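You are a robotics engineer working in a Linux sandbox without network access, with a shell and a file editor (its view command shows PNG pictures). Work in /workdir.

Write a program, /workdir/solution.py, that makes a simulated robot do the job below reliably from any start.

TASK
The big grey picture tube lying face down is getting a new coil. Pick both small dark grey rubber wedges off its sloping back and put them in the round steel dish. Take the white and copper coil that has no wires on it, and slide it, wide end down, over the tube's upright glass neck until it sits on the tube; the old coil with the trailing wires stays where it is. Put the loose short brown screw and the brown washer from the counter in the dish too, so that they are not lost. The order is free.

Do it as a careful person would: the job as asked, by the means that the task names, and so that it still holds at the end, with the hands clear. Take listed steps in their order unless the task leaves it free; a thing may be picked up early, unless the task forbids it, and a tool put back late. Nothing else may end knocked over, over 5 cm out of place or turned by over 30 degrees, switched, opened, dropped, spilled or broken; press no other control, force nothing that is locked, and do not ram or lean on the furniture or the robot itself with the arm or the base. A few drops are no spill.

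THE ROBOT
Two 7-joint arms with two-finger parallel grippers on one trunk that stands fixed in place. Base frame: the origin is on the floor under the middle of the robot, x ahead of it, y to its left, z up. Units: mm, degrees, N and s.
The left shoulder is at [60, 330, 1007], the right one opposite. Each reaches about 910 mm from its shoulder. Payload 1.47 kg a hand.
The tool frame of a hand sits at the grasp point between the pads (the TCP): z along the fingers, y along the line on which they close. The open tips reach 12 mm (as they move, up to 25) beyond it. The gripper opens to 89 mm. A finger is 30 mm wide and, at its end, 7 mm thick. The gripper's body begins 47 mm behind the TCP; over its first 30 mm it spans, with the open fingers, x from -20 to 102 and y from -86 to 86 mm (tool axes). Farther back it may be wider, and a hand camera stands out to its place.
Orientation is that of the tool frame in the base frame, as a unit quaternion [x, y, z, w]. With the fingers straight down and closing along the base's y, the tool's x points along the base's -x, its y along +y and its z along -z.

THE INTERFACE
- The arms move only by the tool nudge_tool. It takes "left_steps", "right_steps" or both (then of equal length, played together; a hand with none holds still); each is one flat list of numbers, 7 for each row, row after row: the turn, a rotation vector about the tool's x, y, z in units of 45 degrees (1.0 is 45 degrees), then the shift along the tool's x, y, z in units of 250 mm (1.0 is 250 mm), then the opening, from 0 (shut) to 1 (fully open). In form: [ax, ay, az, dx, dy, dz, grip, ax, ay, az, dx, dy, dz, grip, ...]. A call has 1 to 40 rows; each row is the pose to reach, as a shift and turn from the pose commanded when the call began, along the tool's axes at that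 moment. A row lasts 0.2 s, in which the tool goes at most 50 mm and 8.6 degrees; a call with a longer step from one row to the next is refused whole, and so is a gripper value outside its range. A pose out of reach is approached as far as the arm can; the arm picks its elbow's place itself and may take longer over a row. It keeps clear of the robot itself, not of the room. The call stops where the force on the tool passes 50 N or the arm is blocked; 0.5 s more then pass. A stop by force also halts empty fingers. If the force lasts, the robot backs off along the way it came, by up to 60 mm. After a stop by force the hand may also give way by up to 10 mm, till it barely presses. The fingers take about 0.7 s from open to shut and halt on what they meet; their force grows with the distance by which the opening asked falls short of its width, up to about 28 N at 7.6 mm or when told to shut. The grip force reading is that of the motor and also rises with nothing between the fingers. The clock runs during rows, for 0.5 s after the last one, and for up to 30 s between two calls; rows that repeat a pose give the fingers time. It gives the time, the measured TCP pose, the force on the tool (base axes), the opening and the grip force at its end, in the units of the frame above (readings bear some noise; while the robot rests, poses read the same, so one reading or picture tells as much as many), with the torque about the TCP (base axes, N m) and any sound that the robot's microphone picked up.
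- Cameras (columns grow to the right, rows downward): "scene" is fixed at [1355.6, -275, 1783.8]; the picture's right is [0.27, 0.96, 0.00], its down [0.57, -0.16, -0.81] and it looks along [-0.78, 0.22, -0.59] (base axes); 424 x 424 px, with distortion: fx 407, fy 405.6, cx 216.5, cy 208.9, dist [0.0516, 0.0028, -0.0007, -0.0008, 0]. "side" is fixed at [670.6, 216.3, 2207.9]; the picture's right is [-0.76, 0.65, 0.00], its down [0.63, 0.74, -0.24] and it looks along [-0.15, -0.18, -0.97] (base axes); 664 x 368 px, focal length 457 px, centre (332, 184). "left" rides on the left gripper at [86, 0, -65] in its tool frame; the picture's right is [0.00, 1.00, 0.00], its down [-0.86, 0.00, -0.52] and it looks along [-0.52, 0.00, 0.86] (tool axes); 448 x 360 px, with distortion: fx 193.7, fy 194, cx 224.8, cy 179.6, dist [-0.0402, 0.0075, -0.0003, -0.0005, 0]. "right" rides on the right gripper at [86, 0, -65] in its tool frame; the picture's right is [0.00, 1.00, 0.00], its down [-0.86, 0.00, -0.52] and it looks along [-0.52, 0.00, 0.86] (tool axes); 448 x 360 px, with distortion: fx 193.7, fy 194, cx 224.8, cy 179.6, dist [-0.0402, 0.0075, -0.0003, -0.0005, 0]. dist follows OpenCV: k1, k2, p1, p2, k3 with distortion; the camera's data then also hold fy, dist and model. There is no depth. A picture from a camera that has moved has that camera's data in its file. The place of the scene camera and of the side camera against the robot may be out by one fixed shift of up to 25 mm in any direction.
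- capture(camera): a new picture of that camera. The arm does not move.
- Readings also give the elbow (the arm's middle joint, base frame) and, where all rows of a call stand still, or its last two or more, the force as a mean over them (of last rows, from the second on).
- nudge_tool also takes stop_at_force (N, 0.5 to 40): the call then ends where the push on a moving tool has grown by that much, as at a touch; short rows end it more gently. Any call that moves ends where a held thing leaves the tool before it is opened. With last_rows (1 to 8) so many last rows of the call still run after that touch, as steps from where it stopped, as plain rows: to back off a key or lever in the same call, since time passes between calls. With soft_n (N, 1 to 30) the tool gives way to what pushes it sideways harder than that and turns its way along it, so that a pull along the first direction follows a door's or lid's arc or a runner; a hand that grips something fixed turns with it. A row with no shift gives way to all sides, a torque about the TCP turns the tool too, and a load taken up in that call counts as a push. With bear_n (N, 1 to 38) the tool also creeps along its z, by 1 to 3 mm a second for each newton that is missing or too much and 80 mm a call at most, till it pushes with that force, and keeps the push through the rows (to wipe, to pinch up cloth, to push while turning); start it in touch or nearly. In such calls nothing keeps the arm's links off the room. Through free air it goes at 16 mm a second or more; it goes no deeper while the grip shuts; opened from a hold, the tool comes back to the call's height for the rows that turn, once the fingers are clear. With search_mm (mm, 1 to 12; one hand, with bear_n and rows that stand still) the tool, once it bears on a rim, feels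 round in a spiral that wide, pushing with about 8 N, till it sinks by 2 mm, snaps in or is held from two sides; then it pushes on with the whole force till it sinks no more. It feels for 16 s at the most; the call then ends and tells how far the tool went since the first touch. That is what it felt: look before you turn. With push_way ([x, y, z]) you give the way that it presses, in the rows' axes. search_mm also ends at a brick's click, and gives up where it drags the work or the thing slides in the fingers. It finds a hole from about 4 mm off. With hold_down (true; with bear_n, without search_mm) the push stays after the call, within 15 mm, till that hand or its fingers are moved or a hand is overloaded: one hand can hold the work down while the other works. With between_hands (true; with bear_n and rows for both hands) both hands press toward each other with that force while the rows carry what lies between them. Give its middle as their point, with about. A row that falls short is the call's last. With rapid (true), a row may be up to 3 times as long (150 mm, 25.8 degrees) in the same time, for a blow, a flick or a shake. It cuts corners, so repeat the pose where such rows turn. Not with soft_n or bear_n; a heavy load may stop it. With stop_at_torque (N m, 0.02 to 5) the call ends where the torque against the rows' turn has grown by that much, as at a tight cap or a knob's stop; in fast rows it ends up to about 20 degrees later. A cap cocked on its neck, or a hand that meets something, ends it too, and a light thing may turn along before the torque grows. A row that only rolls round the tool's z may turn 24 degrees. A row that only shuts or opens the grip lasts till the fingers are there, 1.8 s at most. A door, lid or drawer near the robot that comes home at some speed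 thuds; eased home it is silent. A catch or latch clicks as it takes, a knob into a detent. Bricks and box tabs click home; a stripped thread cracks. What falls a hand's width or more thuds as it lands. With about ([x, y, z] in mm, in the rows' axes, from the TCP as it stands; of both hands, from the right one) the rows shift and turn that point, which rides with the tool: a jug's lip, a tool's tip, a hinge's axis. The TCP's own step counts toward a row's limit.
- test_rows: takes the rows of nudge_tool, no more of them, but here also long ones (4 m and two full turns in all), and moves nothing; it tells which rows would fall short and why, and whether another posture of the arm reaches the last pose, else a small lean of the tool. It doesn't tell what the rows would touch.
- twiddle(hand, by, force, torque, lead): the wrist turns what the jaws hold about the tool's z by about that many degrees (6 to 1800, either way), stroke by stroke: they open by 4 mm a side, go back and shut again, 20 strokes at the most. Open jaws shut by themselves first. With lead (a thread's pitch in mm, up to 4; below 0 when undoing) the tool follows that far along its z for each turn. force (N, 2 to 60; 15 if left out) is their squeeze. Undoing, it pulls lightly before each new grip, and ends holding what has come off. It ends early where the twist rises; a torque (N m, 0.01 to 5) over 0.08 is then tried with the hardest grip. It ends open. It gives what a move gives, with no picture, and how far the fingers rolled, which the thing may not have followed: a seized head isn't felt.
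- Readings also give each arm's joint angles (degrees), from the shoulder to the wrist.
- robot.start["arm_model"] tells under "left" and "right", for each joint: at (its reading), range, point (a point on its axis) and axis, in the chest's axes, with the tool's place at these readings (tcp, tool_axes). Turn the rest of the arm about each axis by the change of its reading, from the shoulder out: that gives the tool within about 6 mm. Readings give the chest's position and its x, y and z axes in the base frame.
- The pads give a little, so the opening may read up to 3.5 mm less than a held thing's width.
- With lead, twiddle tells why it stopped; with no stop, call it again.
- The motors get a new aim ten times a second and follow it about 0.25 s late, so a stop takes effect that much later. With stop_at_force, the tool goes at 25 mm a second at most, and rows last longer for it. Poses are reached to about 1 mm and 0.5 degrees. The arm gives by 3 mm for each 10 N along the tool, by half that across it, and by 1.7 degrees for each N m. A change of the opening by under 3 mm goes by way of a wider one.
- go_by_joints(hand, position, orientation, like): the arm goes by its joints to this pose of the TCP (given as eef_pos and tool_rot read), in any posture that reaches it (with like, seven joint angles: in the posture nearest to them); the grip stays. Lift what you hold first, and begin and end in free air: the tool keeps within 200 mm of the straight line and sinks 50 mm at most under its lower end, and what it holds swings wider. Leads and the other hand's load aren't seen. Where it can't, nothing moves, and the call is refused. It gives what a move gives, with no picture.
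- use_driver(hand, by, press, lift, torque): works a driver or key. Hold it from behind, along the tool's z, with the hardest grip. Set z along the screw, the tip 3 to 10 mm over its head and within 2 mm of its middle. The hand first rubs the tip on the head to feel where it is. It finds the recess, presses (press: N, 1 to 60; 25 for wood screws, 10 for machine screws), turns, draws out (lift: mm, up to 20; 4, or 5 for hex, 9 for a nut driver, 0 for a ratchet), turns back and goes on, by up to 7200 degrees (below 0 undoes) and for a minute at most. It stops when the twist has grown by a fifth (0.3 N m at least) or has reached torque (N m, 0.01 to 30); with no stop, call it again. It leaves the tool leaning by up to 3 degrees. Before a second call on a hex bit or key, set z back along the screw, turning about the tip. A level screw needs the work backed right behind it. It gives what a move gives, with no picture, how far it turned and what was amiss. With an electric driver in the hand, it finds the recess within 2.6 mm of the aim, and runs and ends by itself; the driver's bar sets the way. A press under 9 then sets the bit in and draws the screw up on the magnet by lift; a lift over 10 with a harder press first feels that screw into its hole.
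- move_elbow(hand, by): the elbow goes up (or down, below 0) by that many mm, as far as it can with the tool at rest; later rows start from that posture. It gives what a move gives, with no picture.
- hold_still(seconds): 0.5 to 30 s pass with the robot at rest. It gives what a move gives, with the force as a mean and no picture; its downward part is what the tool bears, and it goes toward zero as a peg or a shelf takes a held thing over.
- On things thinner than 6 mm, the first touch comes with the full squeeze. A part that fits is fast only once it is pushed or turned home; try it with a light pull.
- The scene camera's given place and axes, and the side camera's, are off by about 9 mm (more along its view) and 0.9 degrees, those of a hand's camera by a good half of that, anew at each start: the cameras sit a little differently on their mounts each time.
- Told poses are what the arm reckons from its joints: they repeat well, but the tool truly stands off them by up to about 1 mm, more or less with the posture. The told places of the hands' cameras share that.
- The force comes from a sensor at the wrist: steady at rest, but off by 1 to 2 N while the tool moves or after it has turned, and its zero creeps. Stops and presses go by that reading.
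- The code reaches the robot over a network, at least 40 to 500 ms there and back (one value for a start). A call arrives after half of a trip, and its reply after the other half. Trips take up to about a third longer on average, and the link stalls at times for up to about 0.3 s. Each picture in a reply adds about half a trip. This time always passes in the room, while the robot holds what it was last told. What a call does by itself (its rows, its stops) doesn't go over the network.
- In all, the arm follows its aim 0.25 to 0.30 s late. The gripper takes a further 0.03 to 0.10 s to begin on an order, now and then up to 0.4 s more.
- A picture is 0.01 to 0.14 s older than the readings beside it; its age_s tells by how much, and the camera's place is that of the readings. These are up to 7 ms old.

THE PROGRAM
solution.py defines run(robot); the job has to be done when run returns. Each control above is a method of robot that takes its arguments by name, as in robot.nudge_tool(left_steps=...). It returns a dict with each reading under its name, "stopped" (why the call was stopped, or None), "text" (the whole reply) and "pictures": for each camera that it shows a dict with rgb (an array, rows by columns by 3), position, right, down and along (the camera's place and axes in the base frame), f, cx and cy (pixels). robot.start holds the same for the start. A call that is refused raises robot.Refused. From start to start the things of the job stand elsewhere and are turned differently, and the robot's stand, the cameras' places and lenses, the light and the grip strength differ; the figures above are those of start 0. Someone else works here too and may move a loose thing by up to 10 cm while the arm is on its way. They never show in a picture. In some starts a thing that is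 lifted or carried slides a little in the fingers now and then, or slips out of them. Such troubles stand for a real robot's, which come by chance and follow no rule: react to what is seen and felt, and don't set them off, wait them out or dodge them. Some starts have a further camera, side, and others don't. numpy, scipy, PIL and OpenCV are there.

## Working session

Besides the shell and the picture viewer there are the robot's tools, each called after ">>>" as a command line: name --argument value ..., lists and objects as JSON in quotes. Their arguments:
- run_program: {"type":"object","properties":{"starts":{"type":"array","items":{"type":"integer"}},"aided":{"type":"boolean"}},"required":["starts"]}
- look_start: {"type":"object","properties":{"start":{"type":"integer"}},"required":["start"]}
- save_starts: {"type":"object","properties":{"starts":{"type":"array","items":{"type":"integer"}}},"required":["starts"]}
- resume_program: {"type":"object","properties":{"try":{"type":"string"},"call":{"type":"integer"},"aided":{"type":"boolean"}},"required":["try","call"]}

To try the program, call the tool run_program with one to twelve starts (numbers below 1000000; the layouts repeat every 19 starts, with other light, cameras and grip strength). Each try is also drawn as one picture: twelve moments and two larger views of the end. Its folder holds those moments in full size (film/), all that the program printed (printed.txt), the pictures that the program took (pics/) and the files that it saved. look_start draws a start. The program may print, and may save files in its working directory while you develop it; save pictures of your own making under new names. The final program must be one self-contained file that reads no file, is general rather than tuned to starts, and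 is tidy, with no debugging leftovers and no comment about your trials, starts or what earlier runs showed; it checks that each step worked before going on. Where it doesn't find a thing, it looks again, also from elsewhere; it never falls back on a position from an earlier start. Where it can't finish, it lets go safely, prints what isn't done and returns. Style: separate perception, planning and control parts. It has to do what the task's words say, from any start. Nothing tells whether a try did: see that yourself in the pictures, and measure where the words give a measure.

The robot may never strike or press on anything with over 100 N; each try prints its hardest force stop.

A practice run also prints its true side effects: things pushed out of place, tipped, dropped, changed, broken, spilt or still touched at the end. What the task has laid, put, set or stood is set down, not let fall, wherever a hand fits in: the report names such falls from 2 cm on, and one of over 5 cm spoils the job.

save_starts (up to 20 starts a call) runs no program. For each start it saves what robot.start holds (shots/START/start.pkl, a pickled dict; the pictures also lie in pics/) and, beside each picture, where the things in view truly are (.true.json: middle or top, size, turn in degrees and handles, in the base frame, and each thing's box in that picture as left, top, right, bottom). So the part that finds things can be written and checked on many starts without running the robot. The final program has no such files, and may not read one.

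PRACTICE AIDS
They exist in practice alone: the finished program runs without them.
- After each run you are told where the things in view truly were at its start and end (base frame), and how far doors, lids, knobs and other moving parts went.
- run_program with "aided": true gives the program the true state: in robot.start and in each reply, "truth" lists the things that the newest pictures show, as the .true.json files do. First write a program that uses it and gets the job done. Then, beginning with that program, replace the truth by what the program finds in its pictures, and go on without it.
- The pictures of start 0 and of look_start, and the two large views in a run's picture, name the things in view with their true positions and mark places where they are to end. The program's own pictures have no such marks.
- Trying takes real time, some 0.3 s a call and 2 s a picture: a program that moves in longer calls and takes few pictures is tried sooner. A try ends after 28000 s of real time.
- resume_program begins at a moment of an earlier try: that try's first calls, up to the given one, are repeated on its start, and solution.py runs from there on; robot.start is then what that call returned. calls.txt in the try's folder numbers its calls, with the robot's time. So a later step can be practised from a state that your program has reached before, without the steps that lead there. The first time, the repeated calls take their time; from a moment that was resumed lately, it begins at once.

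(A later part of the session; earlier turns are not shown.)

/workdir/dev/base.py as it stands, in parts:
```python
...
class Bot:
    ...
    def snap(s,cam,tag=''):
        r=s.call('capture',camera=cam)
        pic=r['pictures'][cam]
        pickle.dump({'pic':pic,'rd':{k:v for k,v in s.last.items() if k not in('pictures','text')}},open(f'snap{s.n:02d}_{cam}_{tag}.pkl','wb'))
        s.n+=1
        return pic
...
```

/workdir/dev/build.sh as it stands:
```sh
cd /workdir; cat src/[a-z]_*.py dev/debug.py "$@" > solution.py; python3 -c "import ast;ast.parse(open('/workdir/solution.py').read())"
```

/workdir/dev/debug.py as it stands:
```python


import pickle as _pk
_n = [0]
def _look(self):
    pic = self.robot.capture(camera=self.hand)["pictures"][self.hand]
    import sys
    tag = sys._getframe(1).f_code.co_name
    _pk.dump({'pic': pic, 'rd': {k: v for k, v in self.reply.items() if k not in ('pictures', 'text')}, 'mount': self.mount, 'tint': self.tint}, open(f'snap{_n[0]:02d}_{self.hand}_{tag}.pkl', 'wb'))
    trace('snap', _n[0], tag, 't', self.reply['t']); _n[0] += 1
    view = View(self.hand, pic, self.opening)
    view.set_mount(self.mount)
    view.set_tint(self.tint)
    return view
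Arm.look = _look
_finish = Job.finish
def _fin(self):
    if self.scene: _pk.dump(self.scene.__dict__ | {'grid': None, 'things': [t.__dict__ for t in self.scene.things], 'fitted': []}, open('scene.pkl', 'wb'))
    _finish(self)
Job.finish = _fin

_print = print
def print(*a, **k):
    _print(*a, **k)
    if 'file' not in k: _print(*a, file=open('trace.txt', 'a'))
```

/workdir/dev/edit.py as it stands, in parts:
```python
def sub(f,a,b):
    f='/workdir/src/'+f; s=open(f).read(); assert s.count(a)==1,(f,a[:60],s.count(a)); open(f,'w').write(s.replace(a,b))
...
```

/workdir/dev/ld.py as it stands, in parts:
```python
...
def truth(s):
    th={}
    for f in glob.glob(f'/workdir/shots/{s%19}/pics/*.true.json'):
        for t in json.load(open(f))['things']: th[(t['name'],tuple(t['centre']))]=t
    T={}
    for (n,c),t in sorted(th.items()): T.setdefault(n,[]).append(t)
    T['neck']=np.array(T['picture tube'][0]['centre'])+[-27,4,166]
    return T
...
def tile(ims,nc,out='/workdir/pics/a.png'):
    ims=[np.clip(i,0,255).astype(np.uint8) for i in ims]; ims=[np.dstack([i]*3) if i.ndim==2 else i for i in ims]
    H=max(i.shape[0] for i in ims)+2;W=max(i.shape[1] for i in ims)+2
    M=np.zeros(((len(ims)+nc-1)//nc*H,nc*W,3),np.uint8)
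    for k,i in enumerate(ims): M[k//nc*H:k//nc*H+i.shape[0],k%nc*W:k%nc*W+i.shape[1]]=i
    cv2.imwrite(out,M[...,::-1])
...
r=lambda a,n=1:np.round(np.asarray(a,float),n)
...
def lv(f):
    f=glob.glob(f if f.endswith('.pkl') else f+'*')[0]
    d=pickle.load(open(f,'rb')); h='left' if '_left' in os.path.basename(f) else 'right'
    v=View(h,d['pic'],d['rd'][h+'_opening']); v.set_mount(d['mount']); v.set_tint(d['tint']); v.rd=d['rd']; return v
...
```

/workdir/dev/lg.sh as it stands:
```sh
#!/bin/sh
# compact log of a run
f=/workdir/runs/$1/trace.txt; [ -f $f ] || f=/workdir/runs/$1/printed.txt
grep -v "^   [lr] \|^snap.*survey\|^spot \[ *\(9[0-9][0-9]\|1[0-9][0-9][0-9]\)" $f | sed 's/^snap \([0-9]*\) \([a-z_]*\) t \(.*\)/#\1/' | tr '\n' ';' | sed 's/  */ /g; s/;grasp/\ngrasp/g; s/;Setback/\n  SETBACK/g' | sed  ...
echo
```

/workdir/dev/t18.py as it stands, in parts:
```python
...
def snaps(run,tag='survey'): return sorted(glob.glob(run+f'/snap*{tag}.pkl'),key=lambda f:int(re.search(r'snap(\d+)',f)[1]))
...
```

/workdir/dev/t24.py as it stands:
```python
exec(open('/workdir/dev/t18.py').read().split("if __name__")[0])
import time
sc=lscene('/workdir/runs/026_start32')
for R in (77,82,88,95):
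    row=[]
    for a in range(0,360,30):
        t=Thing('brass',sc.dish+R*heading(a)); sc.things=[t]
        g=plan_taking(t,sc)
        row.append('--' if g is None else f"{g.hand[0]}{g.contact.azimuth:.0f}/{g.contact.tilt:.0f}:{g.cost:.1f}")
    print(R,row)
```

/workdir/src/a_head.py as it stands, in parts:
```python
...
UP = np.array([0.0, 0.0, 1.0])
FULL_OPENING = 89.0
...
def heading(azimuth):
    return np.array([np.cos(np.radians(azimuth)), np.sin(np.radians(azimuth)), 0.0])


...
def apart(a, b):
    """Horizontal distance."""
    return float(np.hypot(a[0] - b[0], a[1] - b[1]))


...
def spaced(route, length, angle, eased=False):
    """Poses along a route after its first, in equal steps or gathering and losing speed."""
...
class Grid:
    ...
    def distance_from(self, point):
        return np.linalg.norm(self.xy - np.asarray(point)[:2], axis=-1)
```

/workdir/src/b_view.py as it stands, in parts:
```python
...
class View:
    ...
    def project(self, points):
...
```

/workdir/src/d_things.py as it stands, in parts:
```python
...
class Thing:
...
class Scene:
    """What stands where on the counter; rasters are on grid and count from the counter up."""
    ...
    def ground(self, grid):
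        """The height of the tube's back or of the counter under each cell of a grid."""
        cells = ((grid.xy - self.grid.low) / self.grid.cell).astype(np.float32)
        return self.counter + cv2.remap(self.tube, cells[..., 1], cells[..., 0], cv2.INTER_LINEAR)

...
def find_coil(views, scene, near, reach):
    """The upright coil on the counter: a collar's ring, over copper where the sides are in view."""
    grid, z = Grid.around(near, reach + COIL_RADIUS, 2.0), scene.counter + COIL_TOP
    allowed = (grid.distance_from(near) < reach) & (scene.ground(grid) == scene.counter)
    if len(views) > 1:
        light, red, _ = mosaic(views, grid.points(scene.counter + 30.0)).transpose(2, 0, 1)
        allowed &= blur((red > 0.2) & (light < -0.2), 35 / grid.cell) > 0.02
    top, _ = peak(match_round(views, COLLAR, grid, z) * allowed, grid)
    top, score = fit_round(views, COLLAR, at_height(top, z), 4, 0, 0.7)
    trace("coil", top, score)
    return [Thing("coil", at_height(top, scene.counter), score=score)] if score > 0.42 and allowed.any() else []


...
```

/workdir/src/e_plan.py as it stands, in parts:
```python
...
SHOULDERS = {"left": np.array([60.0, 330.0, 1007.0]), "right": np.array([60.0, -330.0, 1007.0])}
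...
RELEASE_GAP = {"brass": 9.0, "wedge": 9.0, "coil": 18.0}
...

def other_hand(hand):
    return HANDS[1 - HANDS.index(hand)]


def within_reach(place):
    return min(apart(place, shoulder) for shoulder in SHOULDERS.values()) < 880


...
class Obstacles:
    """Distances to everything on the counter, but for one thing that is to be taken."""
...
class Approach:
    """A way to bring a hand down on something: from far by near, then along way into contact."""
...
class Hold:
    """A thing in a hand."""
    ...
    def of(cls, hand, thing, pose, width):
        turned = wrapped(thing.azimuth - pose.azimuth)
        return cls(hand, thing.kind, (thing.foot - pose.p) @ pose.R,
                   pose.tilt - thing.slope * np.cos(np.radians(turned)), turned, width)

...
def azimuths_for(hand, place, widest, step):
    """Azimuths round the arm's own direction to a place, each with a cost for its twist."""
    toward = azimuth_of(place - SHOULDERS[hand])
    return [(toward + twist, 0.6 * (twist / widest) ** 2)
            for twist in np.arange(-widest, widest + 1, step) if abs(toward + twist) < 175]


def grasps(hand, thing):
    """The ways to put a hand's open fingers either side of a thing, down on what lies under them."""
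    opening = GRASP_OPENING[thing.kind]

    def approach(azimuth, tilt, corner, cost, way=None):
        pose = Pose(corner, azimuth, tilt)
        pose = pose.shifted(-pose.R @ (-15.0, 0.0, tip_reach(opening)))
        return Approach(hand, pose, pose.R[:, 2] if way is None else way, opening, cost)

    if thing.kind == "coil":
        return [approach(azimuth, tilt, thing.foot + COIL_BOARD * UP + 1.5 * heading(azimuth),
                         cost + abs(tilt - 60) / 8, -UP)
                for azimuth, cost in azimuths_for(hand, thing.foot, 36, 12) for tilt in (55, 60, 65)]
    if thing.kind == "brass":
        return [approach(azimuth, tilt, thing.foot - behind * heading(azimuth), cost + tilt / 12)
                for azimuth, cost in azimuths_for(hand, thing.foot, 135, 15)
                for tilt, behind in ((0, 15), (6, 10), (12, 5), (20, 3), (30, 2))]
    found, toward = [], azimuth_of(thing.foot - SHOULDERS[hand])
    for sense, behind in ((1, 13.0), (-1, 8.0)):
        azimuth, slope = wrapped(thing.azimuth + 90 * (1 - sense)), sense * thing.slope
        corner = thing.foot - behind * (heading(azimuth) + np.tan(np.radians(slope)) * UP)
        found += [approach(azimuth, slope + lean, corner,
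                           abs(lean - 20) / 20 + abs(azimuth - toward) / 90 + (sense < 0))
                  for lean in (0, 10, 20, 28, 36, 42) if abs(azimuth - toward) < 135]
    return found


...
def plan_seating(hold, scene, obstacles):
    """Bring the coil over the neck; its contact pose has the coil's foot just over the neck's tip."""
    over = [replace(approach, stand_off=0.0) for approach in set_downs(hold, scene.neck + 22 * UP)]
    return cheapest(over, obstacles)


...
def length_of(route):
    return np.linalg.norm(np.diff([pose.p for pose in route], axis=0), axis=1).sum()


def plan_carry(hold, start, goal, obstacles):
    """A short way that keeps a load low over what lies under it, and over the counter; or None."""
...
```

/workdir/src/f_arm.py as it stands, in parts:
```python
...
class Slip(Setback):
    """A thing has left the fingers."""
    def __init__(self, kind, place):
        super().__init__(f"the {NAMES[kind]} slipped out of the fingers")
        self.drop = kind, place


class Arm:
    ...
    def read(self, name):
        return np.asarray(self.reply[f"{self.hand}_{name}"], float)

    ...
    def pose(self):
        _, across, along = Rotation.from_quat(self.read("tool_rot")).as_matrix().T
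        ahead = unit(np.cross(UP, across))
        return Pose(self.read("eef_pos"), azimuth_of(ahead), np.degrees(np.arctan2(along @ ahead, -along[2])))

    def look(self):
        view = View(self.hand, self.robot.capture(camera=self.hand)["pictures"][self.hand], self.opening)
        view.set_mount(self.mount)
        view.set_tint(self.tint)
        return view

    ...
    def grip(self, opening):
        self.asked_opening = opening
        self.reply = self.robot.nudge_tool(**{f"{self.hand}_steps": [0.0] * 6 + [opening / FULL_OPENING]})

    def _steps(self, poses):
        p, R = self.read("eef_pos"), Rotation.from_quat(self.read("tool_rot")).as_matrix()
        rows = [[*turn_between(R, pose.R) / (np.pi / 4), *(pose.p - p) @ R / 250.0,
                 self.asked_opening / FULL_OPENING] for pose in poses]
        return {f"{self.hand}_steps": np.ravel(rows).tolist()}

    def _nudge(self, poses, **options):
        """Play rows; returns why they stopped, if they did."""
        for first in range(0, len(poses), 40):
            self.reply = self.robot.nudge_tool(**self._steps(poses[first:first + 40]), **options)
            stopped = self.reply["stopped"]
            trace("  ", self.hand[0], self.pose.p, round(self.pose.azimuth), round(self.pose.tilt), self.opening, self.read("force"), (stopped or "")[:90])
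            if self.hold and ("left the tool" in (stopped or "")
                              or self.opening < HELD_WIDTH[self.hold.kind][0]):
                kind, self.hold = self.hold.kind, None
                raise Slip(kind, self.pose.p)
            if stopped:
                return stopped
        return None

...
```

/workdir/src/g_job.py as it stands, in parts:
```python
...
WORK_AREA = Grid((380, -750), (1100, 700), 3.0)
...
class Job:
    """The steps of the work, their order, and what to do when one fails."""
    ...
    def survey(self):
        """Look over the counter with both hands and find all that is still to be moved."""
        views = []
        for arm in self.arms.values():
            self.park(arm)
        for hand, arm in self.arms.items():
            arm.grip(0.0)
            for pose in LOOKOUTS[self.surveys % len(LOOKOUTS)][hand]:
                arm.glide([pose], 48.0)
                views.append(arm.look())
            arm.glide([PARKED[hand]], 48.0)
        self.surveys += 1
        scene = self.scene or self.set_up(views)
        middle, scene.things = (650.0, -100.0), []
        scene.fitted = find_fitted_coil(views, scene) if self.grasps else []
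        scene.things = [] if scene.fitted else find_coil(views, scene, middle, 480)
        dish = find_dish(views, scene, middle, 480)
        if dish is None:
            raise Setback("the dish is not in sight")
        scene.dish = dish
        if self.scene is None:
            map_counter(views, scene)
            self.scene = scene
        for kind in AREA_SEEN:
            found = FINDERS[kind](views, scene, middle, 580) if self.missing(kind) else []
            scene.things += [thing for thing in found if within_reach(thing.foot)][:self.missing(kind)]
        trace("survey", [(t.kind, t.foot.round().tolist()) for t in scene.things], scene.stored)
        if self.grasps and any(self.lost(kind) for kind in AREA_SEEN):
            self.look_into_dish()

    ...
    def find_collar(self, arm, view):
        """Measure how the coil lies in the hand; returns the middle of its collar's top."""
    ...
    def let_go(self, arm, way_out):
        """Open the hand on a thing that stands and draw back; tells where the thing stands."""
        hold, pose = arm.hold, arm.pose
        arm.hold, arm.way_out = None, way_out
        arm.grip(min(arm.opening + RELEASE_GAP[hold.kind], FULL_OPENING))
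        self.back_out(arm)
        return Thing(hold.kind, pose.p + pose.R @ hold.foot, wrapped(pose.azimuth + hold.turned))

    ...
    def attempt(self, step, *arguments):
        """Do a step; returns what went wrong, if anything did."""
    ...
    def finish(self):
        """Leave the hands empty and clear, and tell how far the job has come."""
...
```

```bash
cd /workdir && cat > /tmp/e.py <<'E'
exec(open('/workdir/dev/edit.py').read())
sub('f_arm.py','''                kind, self.hold = self.hold.kind, None
                raise Slip(kind, self.pose.p)
''','''                kind = self.hold.kind
                self.release()
                raise Slip(kind, self.pose.p)
''')
sub('f_arm.py','''    def _steps(self, poses):''','''    def release(self):
        hold, self.hold = self.hold, None
        self.grip(min(max(self.opening, hold.width) + RELEASE_GAP[hold.kind], FULL_OPENING))

    def _steps(self, poses):''')
sub('g_job.py','''        arm.hold, arm.way_out = None, way_out
        arm.grip(min(arm.opening + RELEASE_GAP[hold.kind], FULL_OPENING))
''','''        arm.way_out = way_out
        arm.release()
''')
sub('e_plan.py','''        return [approach(azimuth, tilt, thing.foot - behind * heading(azimuth), cost + tilt / 12)
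                for azimuth, cost in azimuths_for(hand, thing.foot, 135, 15)
                for tilt, behind in ((0, 15), (6, 10), (12, 5), (20, 3), (30, 2))]
''','''        return [approach(azimuth, tilt, thing.foot - behind * heading(azimuth), cost + extra)
                for azimuth, cost in azimuths_for(hand, thing.foot, 135, 15)
                for tilt, behind, extra in BRASS_GRASPS]
''')
sub('e_plan.py','''

def other_hand(hand):''','''# The tool's tilt, how far the fingers' rear corner stands behind the thing, and the cost.
BRASS_GRASPS = ((0, 15, 0.0), (6, 10, 0.5), (12, 5, 1.0), (20, 3, 1.7), (30, 2, 2.5), (0, 4, 1.5), (0, 26, 1.5))


def other_hand(hand):''')
sub('d_things.py','''    allowed = (grid.distance_from(near) < reach) & (scene.ground(grid) == scene.counter)
    if len(views) > 1:
        light, red, _''','''    allowed = (grid.distance_from(near) < reach) & (scene.ground(grid) == scene.counter) & within_reach(grid.xy)
    if len(views) > 1:
        light, red, _''')
sub('e_plan.py','''def within_reach(place):
    return min(apart(place, shoulder) for shoulder in SHOULDERS.values()) < 880
''','''def within_reach(places):
    return np.min([np.linalg.norm(places[..., :2] - at[:2], axis=-1) for at in SHOULDERS.values()], axis=0) < 880
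''')
sub('g_job.py','find_coil(views, scene, middle, 480)','find_coil(views, scene, middle, 750)')
E
python3 /tmp/e.py; python3 dev/t24.py; grep -n "" runs/026_start35/calls.txt | sed -n '1,4p;60,140p' | cut -c1-130; sh dev/lg.sh 026_start35 400 | grep coil; python3 - <<'E'
exec(open('/workdir/dev/ld.py').read())
for s in range(19):
    T=truth(s); print(s,{k:[tuple(np.round(t['centre']).astype(int).tolist()) for t in v] for k,v in T.items() if 'yoke' in k or 'dish' in k}, r(T['neck'],0))
E
```

```text
77 ['r-5/0:3.3', 'r28/0:3.3', 'r62/0:3.3', 'r94/0:3.5', '--', 'r-28/0:2.9', 'r-2/0:3.3', '--', '--', 'r-88/0:3.1', 'r-57/0:3.4', 'r-24/0:3.9']
82 ['r9/0:1.8', 'r29/0:1.5', 'r62/0:1.6', 'r95/0:1.8', 'r-55/0:2.0', 'r-27/0:1.6', 'r-2/0:1.5', 'r22/0:1.8', 'r63/0:1.7', 'r-88/0:1.8', 'r-57/0:1.6', 'r-24/0:1.6']
88 ['r9/0:1.5', 'r29/12:1.3', 'r48/0:1.5', 'r80/0:1.6', 'r-54/0:1.7', 'r-27/0:1.6', 'r-2/0:1.5', 'r22/0:1.5', 'r48/0:1.6', 'r-89/0:1.6', 'r-43/0:1.6', 'r-25/0:1.5']
95 ['r-6/0:0.0', 'r29/0:0.0', 'r63/0:0.1', 'r96/0:0.2', 'r-54/0:0.2', 'r-26/0:0.1', 'r-2/0:0.0', 'r22/0:0.3', 'r62/0:0.1', 'r-90/0:0.3', 'r-58/0:0.1', 'r-25/0:0.0']
1:1 3.3 s go_by_joints
2:2 7.0 s go_by_joints
3:3 8.2 s nudge_tool
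4:4 9.3 s nudge_tool
60:60 133.6 s nudge_tool
61:61 134.8 s nudge_tool
62:62 137.9 s nudge_tool
63:63 138.1 s capture
64:64 141.9 s nudge_tool
65:65 143.2 s nudge_tool
66:66 148.9 s nudge_tool
67:67 149.1 s test_rows
68:68 149.3 s capture
69:69 153.9 s nudge_tool
70:70 154.2 s capture
71:71 155.4 s nudge_tool
72:72 159.3 s nudge_tool
73:73 160.5 s nudge_tool
74:74 162.1 s nudge_tool
75:75 164.8 s nudge_tool
76:76 165.1 s capture
77:77 173.7 s nudge_tool
78:78 173.9 s capture
79:79 175.2 s nudge_tool
80:80 179.9 s nudge_tool
81:81 180.1 s capture
82:82 182.9 s nudge_tool
83:83 183.1 s capture
84:84 184.4 s nudge_tool
85:85 184.6 s capture
86:86 186.0 s nudge_tool
87:87 186.2 s capture
88:88 187.6 s nudge_tool
89:89 187.8 s capture
90:90 189.1 s nudge_tool
91:91 189.3 s capture
92:92 191.7 s nudge_tool
93:93 197.2 s nudge_tool
94:94 198.3 s nudge_tool
95:95 200.7 s nudge_tool
96:96 200.9 s capture
97:97 204.4 s nudge_tool
98:98 205.6 s nudge_tool
99:99 209.0 s nudge_tool
100:100 209.2 s test_rows
101:101 209.4 s capture
102:102 214.1 s nudge_tool
103:103 214.3 s capture
104:104 215.6 s nudge_tool
105:105 219.1 s nudge_tool
106:106 220.2 s nudge_tool
107:107 221.6 s nudge_tool
108:108 226.1 s nudge_tool
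109:109 230.2 s nudge_tool
110:110 230.3 s capture
111:111 231.6 s nudge_tool
112:112 234.4 s nudge_tool
113:113 235.6 s nudge_tool
114:114 236.7 s nudge_tool
115:115 239.7 s nudge_tool
116:116 239.9 s capture
117:117 241.3 s nudge_tool
118:118 244.9 s nudge_tool
119:119 245.1 s test_rows
120:120 245.3 s capture
121:121 250.0 s nudge_tool
122:122 250.2 s capture
123:123 251.5 s nudge_tool
124:124 255.1 s nudge_tool
125:125 256.2 s nudge_tool
126:126 257.5 s nudge_tool
127:127 262.0 s nudge_tool
128:128 266.6 s nudge_tool
129:129 266.8 s capture
130:130 268.1 s nudge_tool
131:131 271.1 s nudge_tool
132:132 272.3 s nudge_tool
133:133 273.4 s nudge_tool
134:134 276.6 s nudge_tool
135:135 276.8 s capture
136:136 280.6 s nudge_tool
counter 900.31 neck [ 659.9 199.9 1231.6];coil [ 719.9 -195.6 1009.1] 0.78;dish [ 504.5 -166.4] 0.61;wedge [571.8 226.9] 339.0 0.54;wedge [626. 113.5] 69.0 0.5;wedge [1063.8 -358.6] 312.0 0.37;spot [ 497.8 -357.2] 531.0 [24.4 24.4] 0.43 1.0;spot [ 581.8 -437.7] 337.5 [19.5 19.5] 0.47 1.0;survey [('coil', [720.0, -196.0, 900.0]), ('wedge', [572.0, 227.0, 1042.0]), ('wedge', [626.0, 113.0, 1042.0]),
grasp coil left [ 714.3 -192.8 1008.9] -26.54 60 0.07;#16;coil [ 720. -194.9 1009.1] 0.97;#17;coil [ 720. -195. 1009.1] 0.97;touch True -0.14;held 58.1;#18;collar [0.6 2.1 0. ] 0.98;#19;collar [ 1.4 -0.7 -1.5] 0.97;#20;collar [ 0.4 -0.2 0. ] 0.98;tip [ -0.3 0.2 -33.9] 0.81;#21;collar [-0.9 -1.3 -3. ] 0.97;tip [ 0.3 0.9 -5.3] 0.95;#22;collar [ 0.5 -0.5 0. ] 0.97;tip [ 0.8 0.3 -5.4] 0.96;#23;collar 
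grasp brass right [ 581.8 -437.7 922.7] -11.66 0 0.0;#31;spot [ 581.1 -437.7] 393.75 [19.5 21. ] 0.64 1.0;#32;spot [ 580.7 -437.4] 490.5 [22.3 25.5] 0.59 1.0;touch True -0.85;held 20.5;store [ 519.2 -190.3 938.3] -13.08 0.0 0.79;#33;dish [ 505.2 -166.9] 0.52;touch True -11.24;touch True -10.94;#34;dish [ 506.2 -166. ] 0.73;count wedge 2359 -10 0;count brass 869 275 1;Done: the coil sits on the tub
0 {'spare yoke': [(817, -90, 955)], 'steel parts dish': [(619, -139, 921)]} [ 660.  250. 1232.]
1 {'spare yoke': [(786, -89, 955)], 'steel parts dish': [(521, -96, 921)]} [ 610.  300. 1232.]
2 {'spare yoke': [(721, -131, 955)], 'steel parts dish': [(501, -1, 921)]} [ 660.  350. 1232.]
3 {'spare yoke': [(893, -213, 955)], 'steel parts dish': [(586, -299, 921)]} [ 710.  200. 1232.]
4 {'spare yoke': [(847, -127, 955)], 'steel parts dish': [(494, -238, 921)]} [ 660.  250. 1232.]
5 {'spare yoke': [(798, -48, 955)], 'steel parts dish': [(497, -81, 921)]} [ 660.  300. 1232.]
6 {'spare yoke': [(758, -143, 955)], 'steel parts dish': [(497, -130, 921)]} [ 660.  250. 1232.]
7 {'spare yoke': [(876, -162, 955)], 'steel parts dish': [(626, -190, 921)]} [ 710.  200. 1232.]
8 {'spare yoke': [(752, -221, 955)], 'steel parts dish': [(550, -212, 921)]} [ 710.  250. 1232.]
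9 {'spare yoke': [(820, -46, 955)], 'steel parts dish': [(502, -76, 921)]} [ 660.  300. 1232.]
10 {'spare yoke': [(838, -119, 955)], 'steel parts dish': [(537, -135, 921)]} [ 660.  250. 1232.]
11 {'spare yoke': [(871, -70, 955)], 'steel parts dish': [(612, -61, 921)]} [ 710.  300. 1232.]
12 {'spare yoke': [(891, -97, 955)], 'steel parts dish': [(633, -117, 921)]} [ 710.  250. 1232.]
13 {'spare yoke': [(837, -160, 955)], 'steel parts dish': [(566, -233, 921)]} [ 710.  250. 1232.]
14 {'spare yoke': [(764, -154, 955)], 'steel parts dish': [(486, -153, 921)]} [ 660.  250. 1232.]
15 {'spare yoke': [(721, -106, 955)], 'steel parts dish': [(510, -124, 921)]} [ 660.  250. 1232.]
16 {'spare yoke': [(720, -195, 955)], 'steel parts dish': [(505, -166, 921)]} [ 660.  200. 1232.]
17 {'spare yoke': [(852, -130, 955)], 'steel parts dish': [(518, -63, 921)]} [ 660.  300. 1232.]
18 {'spare yoke': [(788, -197, 955)], 'steel parts dish': [(555, -127, 921)]} [ 710.  250. 1232.]
```

```bash
cd /workdir && cat > dev/x5.py <<'E'


def resumed_job(robot, folder, snap):
    """Dev only: a Job in the state of an earlier run, with the coil in the left hand."""
    import glob
    job = Job(robot)
    d = _pk.load(open(folder + '/scene.pkl', 'rb')); d['grid'] = WORK_AREA; d['things'] = []; d['drops'] = []
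    d['stored'] = {'wedge': d['stored']['wedge'], 'brass': [450.0, 450.0]}
    job.scene = Scene(**d); job.surveys = 1
    for hand, arm in job.arms.items():
        s = _pk.load(open(sorted(glob.glob(folder + f'/snap[123]*_{hand}_*.pkl'))[0], 'rb'))
        arm.mount, arm.tint = s['mount'], s['tint']
    arm = job.arms['left']; arm.asked_opening = 0.0
    pose = arm.pose
    arm.hold = Hold.of('left', Thing('coil', pose.p + 6 * heading(pose.azimuth) - 109 * UP), pose, arm.opening)
    job.grasps.append(Approach('left', pose, -UP, 73.0))
    job.find_collar(arm, arm.look())
    return job, arm


def run(robot):
    job, arm = resumed_job(robot, '/workdir/runs/@RUN@', 0)
    obstacles = Obstacles(job.scene)
    goal = plan_seating(arm.hold, job.scene, obstacles).contact
    route = plan_carry(arm.hold, arm.pose, goal, obstacles)
    rows = spaced([arm.pose, *route], 25.0, 7.5, eased=True)
    whole = length_of([arm.pose] + rows)
    k = next(k for k in range(1, len(rows)) if length_of([arm.pose] + rows[:k + 1]) > @F@ * whole)
    print('length', whole, 'rows', len(rows), 'drop at', k, rows[k].p + rows[k].R @ arm.hold.foot - job.scene.neck)
    steps = np.reshape(arm._steps(rows[:k + 2])['left_steps'], (-1, 7))
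    steps[k - 1:, 6] = 1.0
    arm.hold = None; arm.asked_opening = FULL_OPENING
    arm.reply = robot.nudge_tool(left_steps=steps.ravel().tolist())
    print(arm.reply['text'][-300:])
    job.scene.drops.append(('coil', arm.pose.p))
    if @RECOVER@:
        job.work_on()
        job.finish()
    else:
        job.attempt(job.survey)
E
cat > dev/drop.sh <<'E'
#!/bin/sh
# drop.sh RUN FRACTION RECOVER
sed "s/@RUN@/$1/; s/@F@/$2/; s/@RECOVER@/${3:-False}/" /workdir/dev/x5.py > /tmp/x5.py; sh /workdir/dev/build.sh /tmp/x5.py
E
sh dev/drop.sh 026_start35 0.3
```

```text
(no output)
```

>>> resume_program --try "026_start35" --call 76

```text
start 35: the program ran to its end; ended at 204 s after 23 calls; force stops 0; side effects: spare yoke was dropped, not set down; picture: runs/027_start35/film.png
truly, at the start (base frame, mm): rubber wedge middle [573.0, 227.0, 1050.0], turned 163.0 degrees; steel parts dish middle [505.0, -166.0, 921.0], turned 29.0 degrees; rubber wedge middle [626.0, 116.0, 1052.0], turned -112.0 degrees; spare yoke middle [720.0, -195.0, 955.0], turned -101.0 degrees; picture tube middle [687.0, 196.0, 1066.0], turned -90.0 degrees; tube screw middle [582.0, -436.0, 911.0], turned -121.0 degrees; tube washer middle [498.0, -357.0, 901.0], turned 59.0 degrees; lid middle [640.0, -605.0, 1110.0], turned -90.0 degrees
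truly, at the end (base frame, mm): rubber wedge middle [533.0, -166.0, 921.0], turned 134.0 degrees; steel parts dish middle [505.0, -166.0, 921.0], turned 29.0 degrees; rubber wedge middle [486.0, -179.0, 920.0], turned -161.0 degrees; spare yoke middle [702.0, -121.0, 990.0], turned -103.0 degrees; picture tube middle [687.0, 196.0, 1066.0], turned -90.0 degrees; tube screw middle [582.0, -436.0, 911.0], turned -121.0 degrees; tube washer middle [498.0, -357.0, 901.0], turned 59.0 degrees; lid middle [640.0, -605.0, 1110.0], turned -90.0 degrees
length 576.348580517367 rows 35 drop at 12 [  41.66995319 -264.78525792 -201.95754761]
g: 27.7
right_grasp_force: 0.0
right_joint angles: [-122.1, 60.2, 162.6, 106.0, -44.5, 92.0, 25.7]
right_elbow: [-48.9, -533.0, 1196.1]
left joints allow a turn about the tool's z of: [210.0, -200.0]
chest position: [-0.2, -0.1, 1007.0]
chest axes: [[1.0, 0.0, 0.0], [0.0, 1.0, 0.0], [0.0, 0.0, 1.0]]
```

View /workdir/runs/027_start35/film.png

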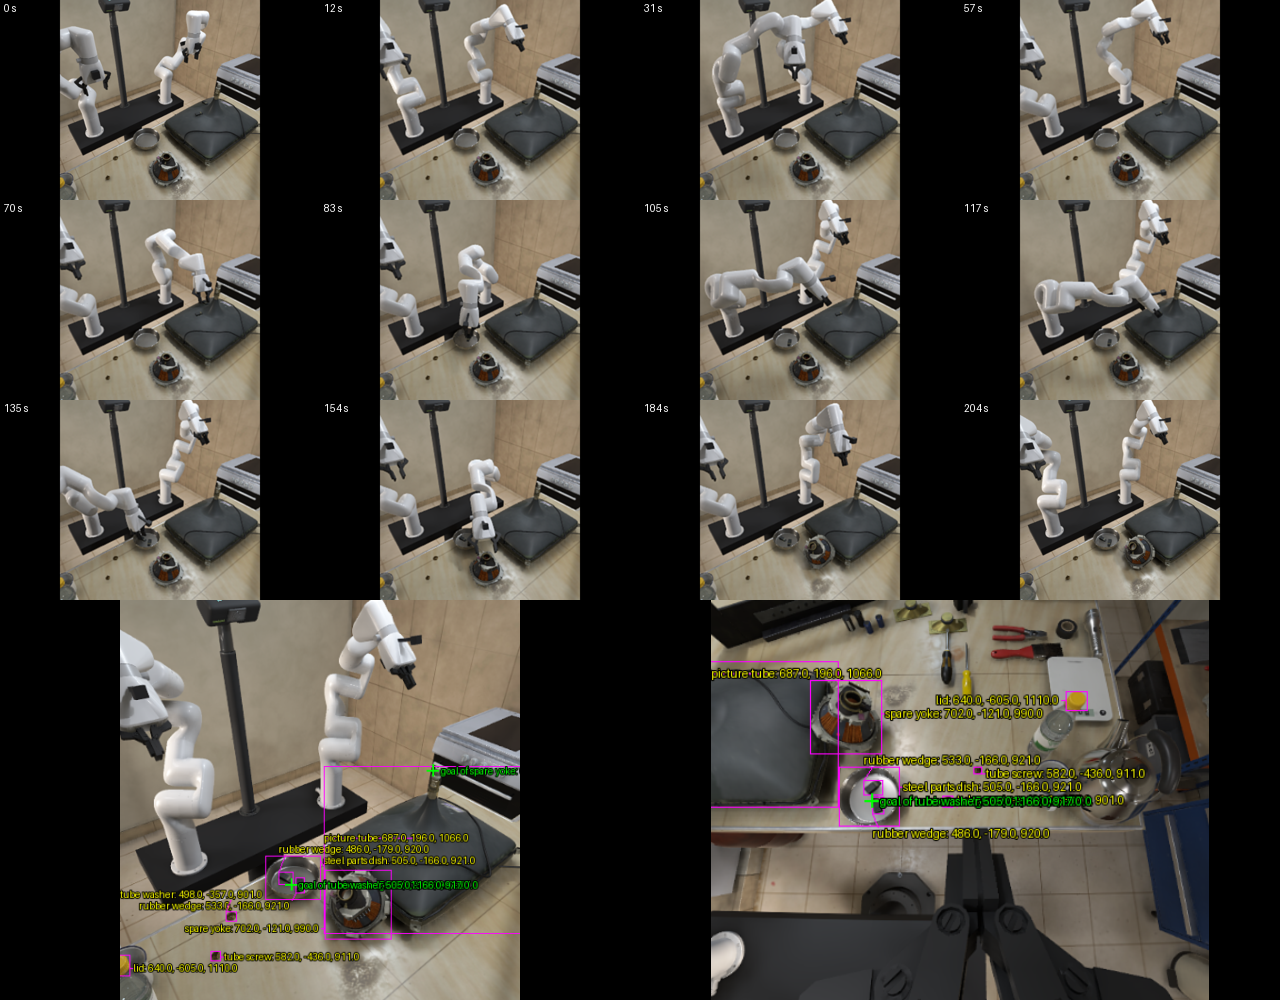

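```bash
cd /workdir && sh dev/drop.sh 026_start35 0.45
```

```text
(no output)
```

>>> resume_program --try "026_start35" --call 76

```text
start 35: the program ran to its end; ended at 205 s after 23 calls; force stops 0; side effects: spare yoke tipped; spare yoke was dropped, not set down; picture: runs/028_start35/film.png
truly, at the start (base frame, mm): rubber wedge middle [573.0, 227.0, 1050.0], turned 163.0 degrees; steel parts dish middle [505.0, -166.0, 921.0], turned 29.0 degrees; rubber wedge middle [626.0, 116.0, 1052.0], turned -112.0 degrees; spare yoke middle [720.0, -195.0, 955.0], turned -101.0 degrees; picture tube middle [687.0, 196.0, 1066.0], turned -90.0 degrees; tube screw middle [582.0, -436.0, 911.0], turned -121.0 degrees; tube washer middle [498.0, -357.0, 901.0], turned 59.0 degrees; lid middle [640.0, -605.0, 1110.0], turned -90.0 degrees
truly, at the end (base frame, mm): rubber wedge middle [533.0, -166.0, 921.0], turned 134.0 degrees; steel parts dish middle [505.0, -166.0, 921.0], turned 29.0 degrees; rubber wedge middle [486.0, -179.0, 920.0], turned -161.0 degrees; spare yoke middle [879.0, -479.0, 954.0], turned -161.0 degrees; picture tube middle [687.0, 196.0, 1066.0], turned -90.0 degrees; tube screw middle [582.0, -436.0, 911.0], turned -121.0 degrees; tube washer middle [498.0, -357.0, 901.0], turned 59.0 degrees; lid middle [640.0, -605.0, 1110.0], turned -90.0 degrees
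length 576.5282446956128 rows 35 drop at 16 [  27.54937547 -175.11841843 -168.56242332]
g: 27.7
right_grasp_force: 0.0
right_joint angles: [-122.1, 60.2, 162.6, 106.0, -44.4, 92.0, 25.7]
right_elbow: [-49.1, -533.1, 1196.0]
left joints allow a turn about the tool's z of: [200.0, -210.0]
chest position: [-0.2, -0.1, 1007.0]
chest axes: [[1.0, 0.0, 0.0], [0.0, 1.0, 0.0], [0.0, 0.0, 1.0]]
```

```bash
cd /workdir && sh dev/drop.sh 026_start35 0.6
```

```text
(no output)
```

>>> resume_program --try "026_start35" --call 76

```text
start 35: the program ran to its end; ended at 205 s after 23 calls; force stops 0; side effects: spare yoke tipped; spare yoke was dropped, not set down; picture: runs/029_start35/film.png
truly, at the start (base frame, mm): rubber wedge middle [573.0, 227.0, 1050.0], turned 163.0 degrees; steel parts dish middle [505.0, -166.0, 921.0], turned 29.0 degrees; rubber wedge middle [626.0, 116.0, 1052.0], turned -112.0 degrees; spare yoke middle [720.0, -195.0, 955.0], turned -101.0 degrees; picture tube middle [687.0, 196.0, 1066.0], turned -90.0 degrees; tube screw middle [582.0, -436.0, 911.0], turned -121.0 degrees; tube washer middle [498.0, -357.0, 901.0], turned 59.0 degrees; lid middle [640.0, -605.0, 1110.0], turned -90.0 degrees
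truly, at the end (base frame, mm): rubber wedge middle [533.0, -166.0, 921.0], turned 134.0 degrees; steel parts dish middle [505.0, -166.0, 921.0], turned 29.0 degrees; rubber wedge middle [486.0, -179.0, 920.0], turned -161.0 degrees; spare yoke middle [646.0, -337.0, 953.0], turned 90.0 degrees; picture tube middle [687.0, 196.0, 1066.0], turned -90.0 degrees; tube screw middle [582.0, -436.0, 911.0], turned -121.0 degrees; tube washer middle [498.0, -357.0, 901.0], turned 59.0 degrees; lid middle [640.0, -605.0, 1110.0], turned -90.0 degrees
length 576.5276576341311 rows 35 drop at 19 [  22.87610553 -145.37706994 -104.74313694]
7
right_grasp_force: 0.0
right_joint angles: [-122.1, 60.2, 162.6, 106.0, -44.5, 92.0, 25.7]
right_elbow: [-49.1, -533.1, 1196.0]
left joints allow a turn about the tool's z of: [190.0, -200.0]
chest position: [-0.3, 0.0, 1007.0]
chest axes: [[1.0, 0.0, 0.0001], [0.0, 1.0, 0.0], [-0.0001, 0.0, 1.0]]
```

```bash
cd /workdir && sh dev/drop.sh 026_start35 0.75
```

```text
(no output)
```

>>> resume_program --try "026_start35" --call 76

```text
start 35: the program ran to its end; ended at 205 s after 23 calls; force stops 0; side effects: spare yoke tipped; spare yoke on the floor; spare yoke was dropped, not set down; picture: runs/030_start35/film.png
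truly, at the start (base frame, mm): rubber wedge middle [573.0, 227.0, 1050.0], turned 163.0 degrees; steel parts dish middle [505.0, -166.0, 921.0], turned 29.0 degrees; rubber wedge middle [626.0, 116.0, 1052.0], turned -112.0 degrees; spare yoke middle [720.0, -195.0, 955.0], turned -101.0 degrees; picture tube middle [687.0, 196.0, 1066.0], turned -90.0 degrees; tube screw middle [582.0, -436.0, 911.0], turned -121.0 degrees; tube washer middle [498.0, -357.0, 901.0], turned 59.0 degrees; lid middle [640.0, -605.0, 1110.0], turned -90.0 degrees
truly, at the end (base frame, mm): rubber wedge middle [533.0, -166.0, 921.0], turned 134.0 degrees; steel parts dish middle [505.0, -166.0, 921.0], turned 29.0 degrees; rubber wedge middle [486.0, -179.0, 920.0], turned -161.0 degrees; spare yoke middle [-915.0, -1798.0, 49.0], turned -163.0 degrees; picture tube middle [687.0, 196.0, 1066.0], turned -90.0 degrees; tube screw middle [547.0, -492.0, 911.0], turned -39.0 degrees; tube washer middle [498.0, -357.0, 901.0], turned 59.0 degrees; lid middle [640.0, -605.0, 1110.0], turned -90.0 degrees
length 576.5282446956128 rows 35 drop at 23 [  18.2983812  -116.25283008  -16.67434379]
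grasp_force: 0.0
right_joint angles: [-122.1, 60.2, 162.6, 106.0, -44.5, 92.0, 25.7]
right_elbow: [-49.1, -533.1, 1196.0]
left joints allow a turn about the tool's z of: [180.0, -170.0]
chest position: [-0.1, -0.2, 1007.0]
chest axes: [[1.0, 0.0, -0.0001], [0.0, 1.0, 0.0001], [0.0001, -0.0001, 1.0]]
```

```bash
cd /workdir && sh dev/drop.sh 026_start35 0.9
```

```text
(no output)
```

>>> resume_program --try "026_start35" --call 76

```text
start 35: the program ran to its end; ended at 206 s after 23 calls; force stops 0; side effects: spare yoke tipped; spare yoke was dropped, not set down; picture: runs/031_start35/film.png
truly, at the start (base frame, mm): rubber wedge middle [573.0, 227.0, 1050.0], turned 163.0 degrees; steel parts dish middle [505.0, -166.0, 921.0], turned 29.0 degrees; rubber wedge middle [626.0, 116.0, 1052.0], turned -112.0 degrees; spare yoke middle [720.0, -195.0, 955.0], turned -101.0 degrees; picture tube middle [687.0, 196.0, 1066.0], turned -90.0 degrees; tube screw middle [582.0, -436.0, 911.0], turned -121.0 degrees; tube washer middle [498.0, -357.0, 901.0], turned 59.0 degrees; lid middle [640.0, -605.0, 1110.0], turned -90.0 degrees
truly, at the end (base frame, mm): rubber wedge middle [532.0, -164.0, 921.0], turned 122.0 degrees; steel parts dish middle [506.0, -159.0, 921.0], turned 17.0 degrees; rubber wedge middle [496.0, -171.0, 920.0], turned -168.0 degrees; spare yoke middle [628.0, -189.0, 953.0], turned 80.0 degrees; picture tube middle [687.0, 196.0, 1066.0], turned -90.0 degrees; tube screw middle [582.0, -436.0, 911.0], turned -121.0 degrees; tube washer middle [498.0, -357.0, 901.0], turned 59.0 degrees; lid middle [640.0, -605.0, 1110.0], turned -90.0 degrees
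length 576.5282446956128 rows 35 drop at 28 [  6.99234644 -44.39488804  21.25590761]
t_grasp_force: 0.0
right_joint angles: [-122.1, 60.2, 162.6, 106.0, -44.5, 92.0, 25.7]
right_elbow: [-49.1, -533.1, 1196.0]
left joints allow a turn about the tool's z of: [200.0, -170.0]
chest position: [-0.2, -0.1, 1007.0]
chest axes: [[1.0, 0.0, 0.0], [0.0, 1.0, 0.0], [0.0, 0.0, 1.0]]
heard: thud
```

```bash
cd /workdir && cat > dev/t25.py <<'E'
exec(open('/workdir/dev/t18.py').read().split("if __name__")[0])
ims=[]
for run,c in (('027',(702,-121,990)),('028',(879,-479,954)),('029',(646,-337,953)),('031',(628,-189,953))):
    for f in [snaps(f'/workdir/runs/{run}_start35')[k] for k in (1,4,5,6)]:
        v=lv(f); u=v.project(np.array(c,float)).astype(int)
        im=cv2.getRectSubPix(v.rgb,(110,110),(float(u[0]),float(u[1])))
        ims.append(cv2.resize(im,None,fx=2.6,fy=2.6,interpolation=cv2.INTER_CUBIC))
tile(ims,4)
E
python3 dev/t25.py
```

```text
(no output)
```

View /workdir/pics/a.png

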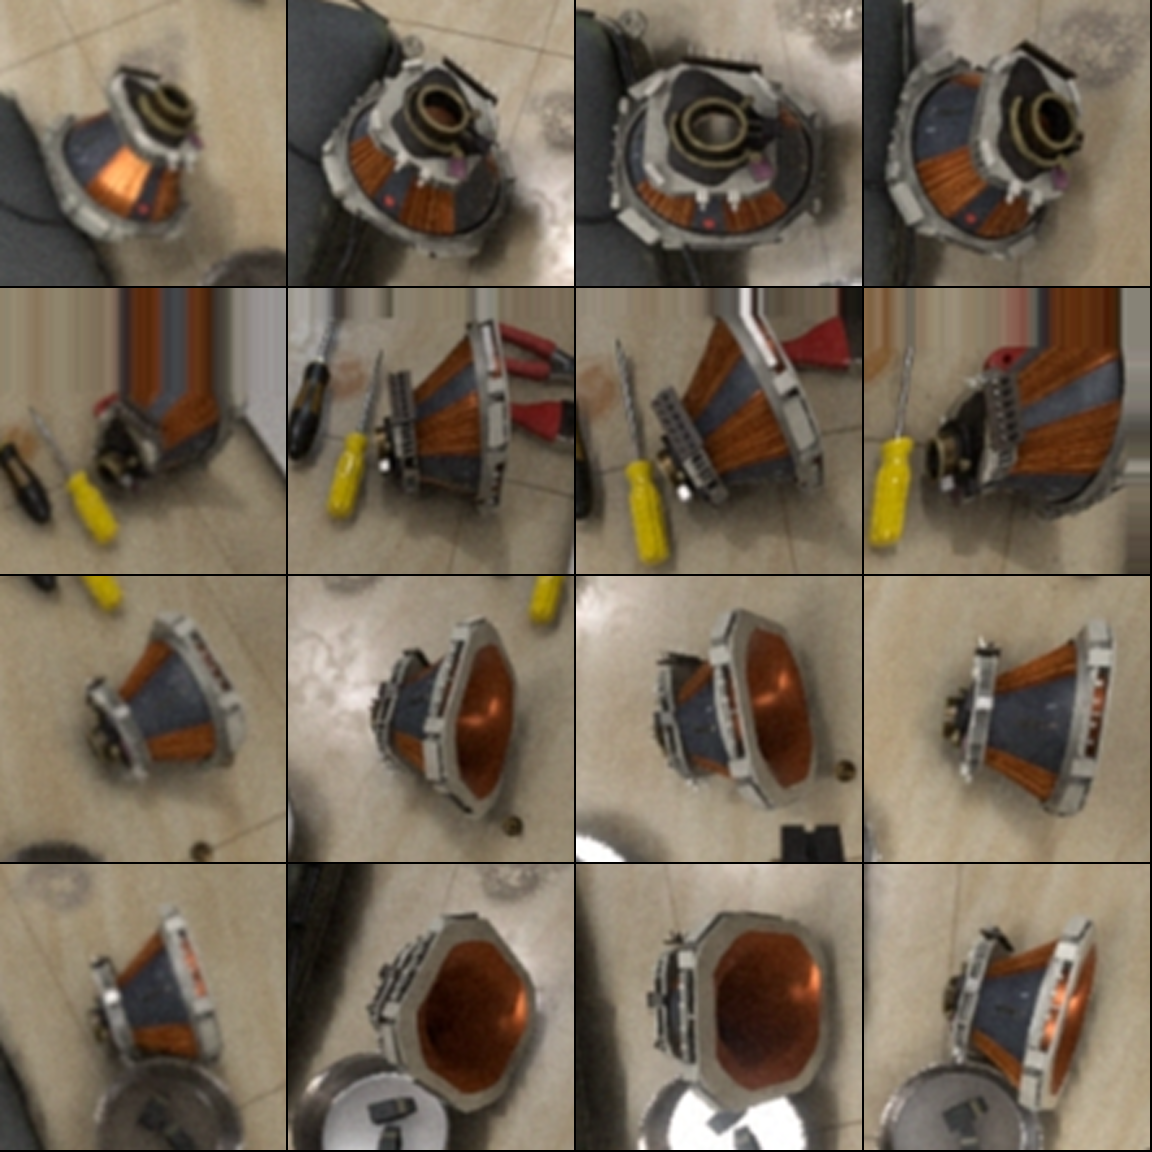

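```bash
cd /workdir && for d in runs/01[0-5]* runs/02[56]*; do f=$d/trace.txt; [ -f $f ] || f=$d/printed.txt; echo "$(basename $d): $(grep -i '^collar\|slipped\|^held [3-6]' $f | sed 's/Setback: the //; s/ out of the fingers//; s/collar//; s/  */ /g; s/\] [0-9.]*$/]/' | tr '\n' ';' | cut -c1-330)"; done
```

```text
010_start3: held 54.4; [-0.1 -1.5 1.5];held 56.9; [-1.1 -2.8 1.5]; [-0.9 -0. -1.5]; [ 0.6 -0.1 0. ]; [-0.2 0.3 1.5];
011_start19: rubber wedge slipped.;held 59.2; [-0.4 2.7 1.5]; [ 0.8 -0.1 -1.5]; [0.5 0.4 0. ]; [ 0.2 -0.2 0. ];
011_start20: held 51.5; [-0.5 0.5 3. ];coil slipped.;
011_start21: screw or washer slipped.;held 54.0; [ 0. -1.1 1.5]; [-1.4 -0.3 -1.5]; [-0.3 0.2 0. ]; [-0. 0. 0.]; [ 0. -0.1 0. ];
011_start23: held 58.1; [ 0.7 -3.6 0. ];held 59.2; [1.9 2.6 3. ]; [ 1.1 -0.3 -3. ]; [-0.3 0.4 0. ]; [ 0.6 -0.1 0. ];
011_start24: held 51.2; [-0.1 -0.1 0. ]; [ 0.6 -0.4 0. ]; [-0. 0.2 -1.5]; [0.1 0.3 0. ]; [ 0.2 -0.3 0. ];
011_start27: screw or washer slipped.;held 51.4; [ 2.5 -1.2 1.5]; [ 0.5 -0.1 -1.5]; [0.3 0.5 0. ]; [ 0.3 -0.4 -1.5];
012_start24: 
013_start24: 
014_start24: 
015_start19: 
025_start25: held 51.3; [0.4 0. 0. ]; [-0.1 0.4 0. ]; [-2.3 0.4 -4.5]; [-0.1 -0.3 -1.5]; [0.2 0.5 1.5]; [ 0.3 -0.8 0. ];
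025_start26: held 44.8; [-0.2 -1. -4.5];held 52.5; [1.6 1.3 4.5]; [ 1.1 -0.2 -1.5];coil slipped.;screw or washer slipped.;
025_start28: held 54.3; [ 1.6 -1.7 -1.5]; [-0.3 0.2 0. ]; [ 0.5 -0.2 1.5]; [-0.1 0.2 -1.5]; [-0. 0.2 0. ]; [ 0.1 -0.6 0. ];
025_start29: held 54.7; [-0.7 -2.2 0. ]; [-0.9 1.4 1.5]; [ 0.5 -0.9 -1.5]; [ 0.2 -0.3 0. ];
026_start30: held 51.7; [ 1.4 -1.8 0. ];held 60.5; [1.4 3.4 0. ]; [-2. -0.2 -4.5]; [0.7 0.2 0. ]; [-0.3 -0. 0. ];coil slipped.;
026_start31: held 51.6; [ 0.3 -0.7 1.5];held 58.3; [-0.6 -3.2 0. ]; [ 0.2 -0.4 0. ]; [ 0.1 0.3 -1.5]; [ 0.1 -0.5 0. ]; [-0.2 0.2 0. ]; [ 0.1 -0.1 0. ]; [-0.1 -0. 0. ];
026_start32: held 54.4; [-0.6 -1.7 0. ];held 59.7; [-1.6 -4. 0. ]; [-0.4 0.2 1.5]; [ 0.8 0. -1.5]; [-0.2 -0.1 0. ]; [-0.1 0.4 0. ]; [ 0. -0.2 0. ];screw or washer slipped.;
026_start33: held 51.7; [-1. -0.1 0. ]; [ 0.7 -0.4 -1.5]; [-0.4 0.2 0. ]; [ 0.7 -0.1 0. ]; [-0.1 -0. 0. ];
026_start34: held 59.7; [2.5 3.9 0. ]; [ 0.6 -0.1 -4.5]; [-0. 0.3 0. ]; [ 0.2 -0. 0. ]; [-0. -0.2 0. ];screw or washer slipped.;screw or washer slipped.;
026_start35: held 58.1; [0.6 2.1 0. ]; [ 1.4 -0.7 -1.5]; [ 0.4 -0.2 0. ]; [-0.9 -1.3 -3. ]; [ 0.5 -0.5 0. ]; [-0.4 0.5 0. ]; [-0.6 -0. 0. ]; [0.6 0.1 0. ];
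```

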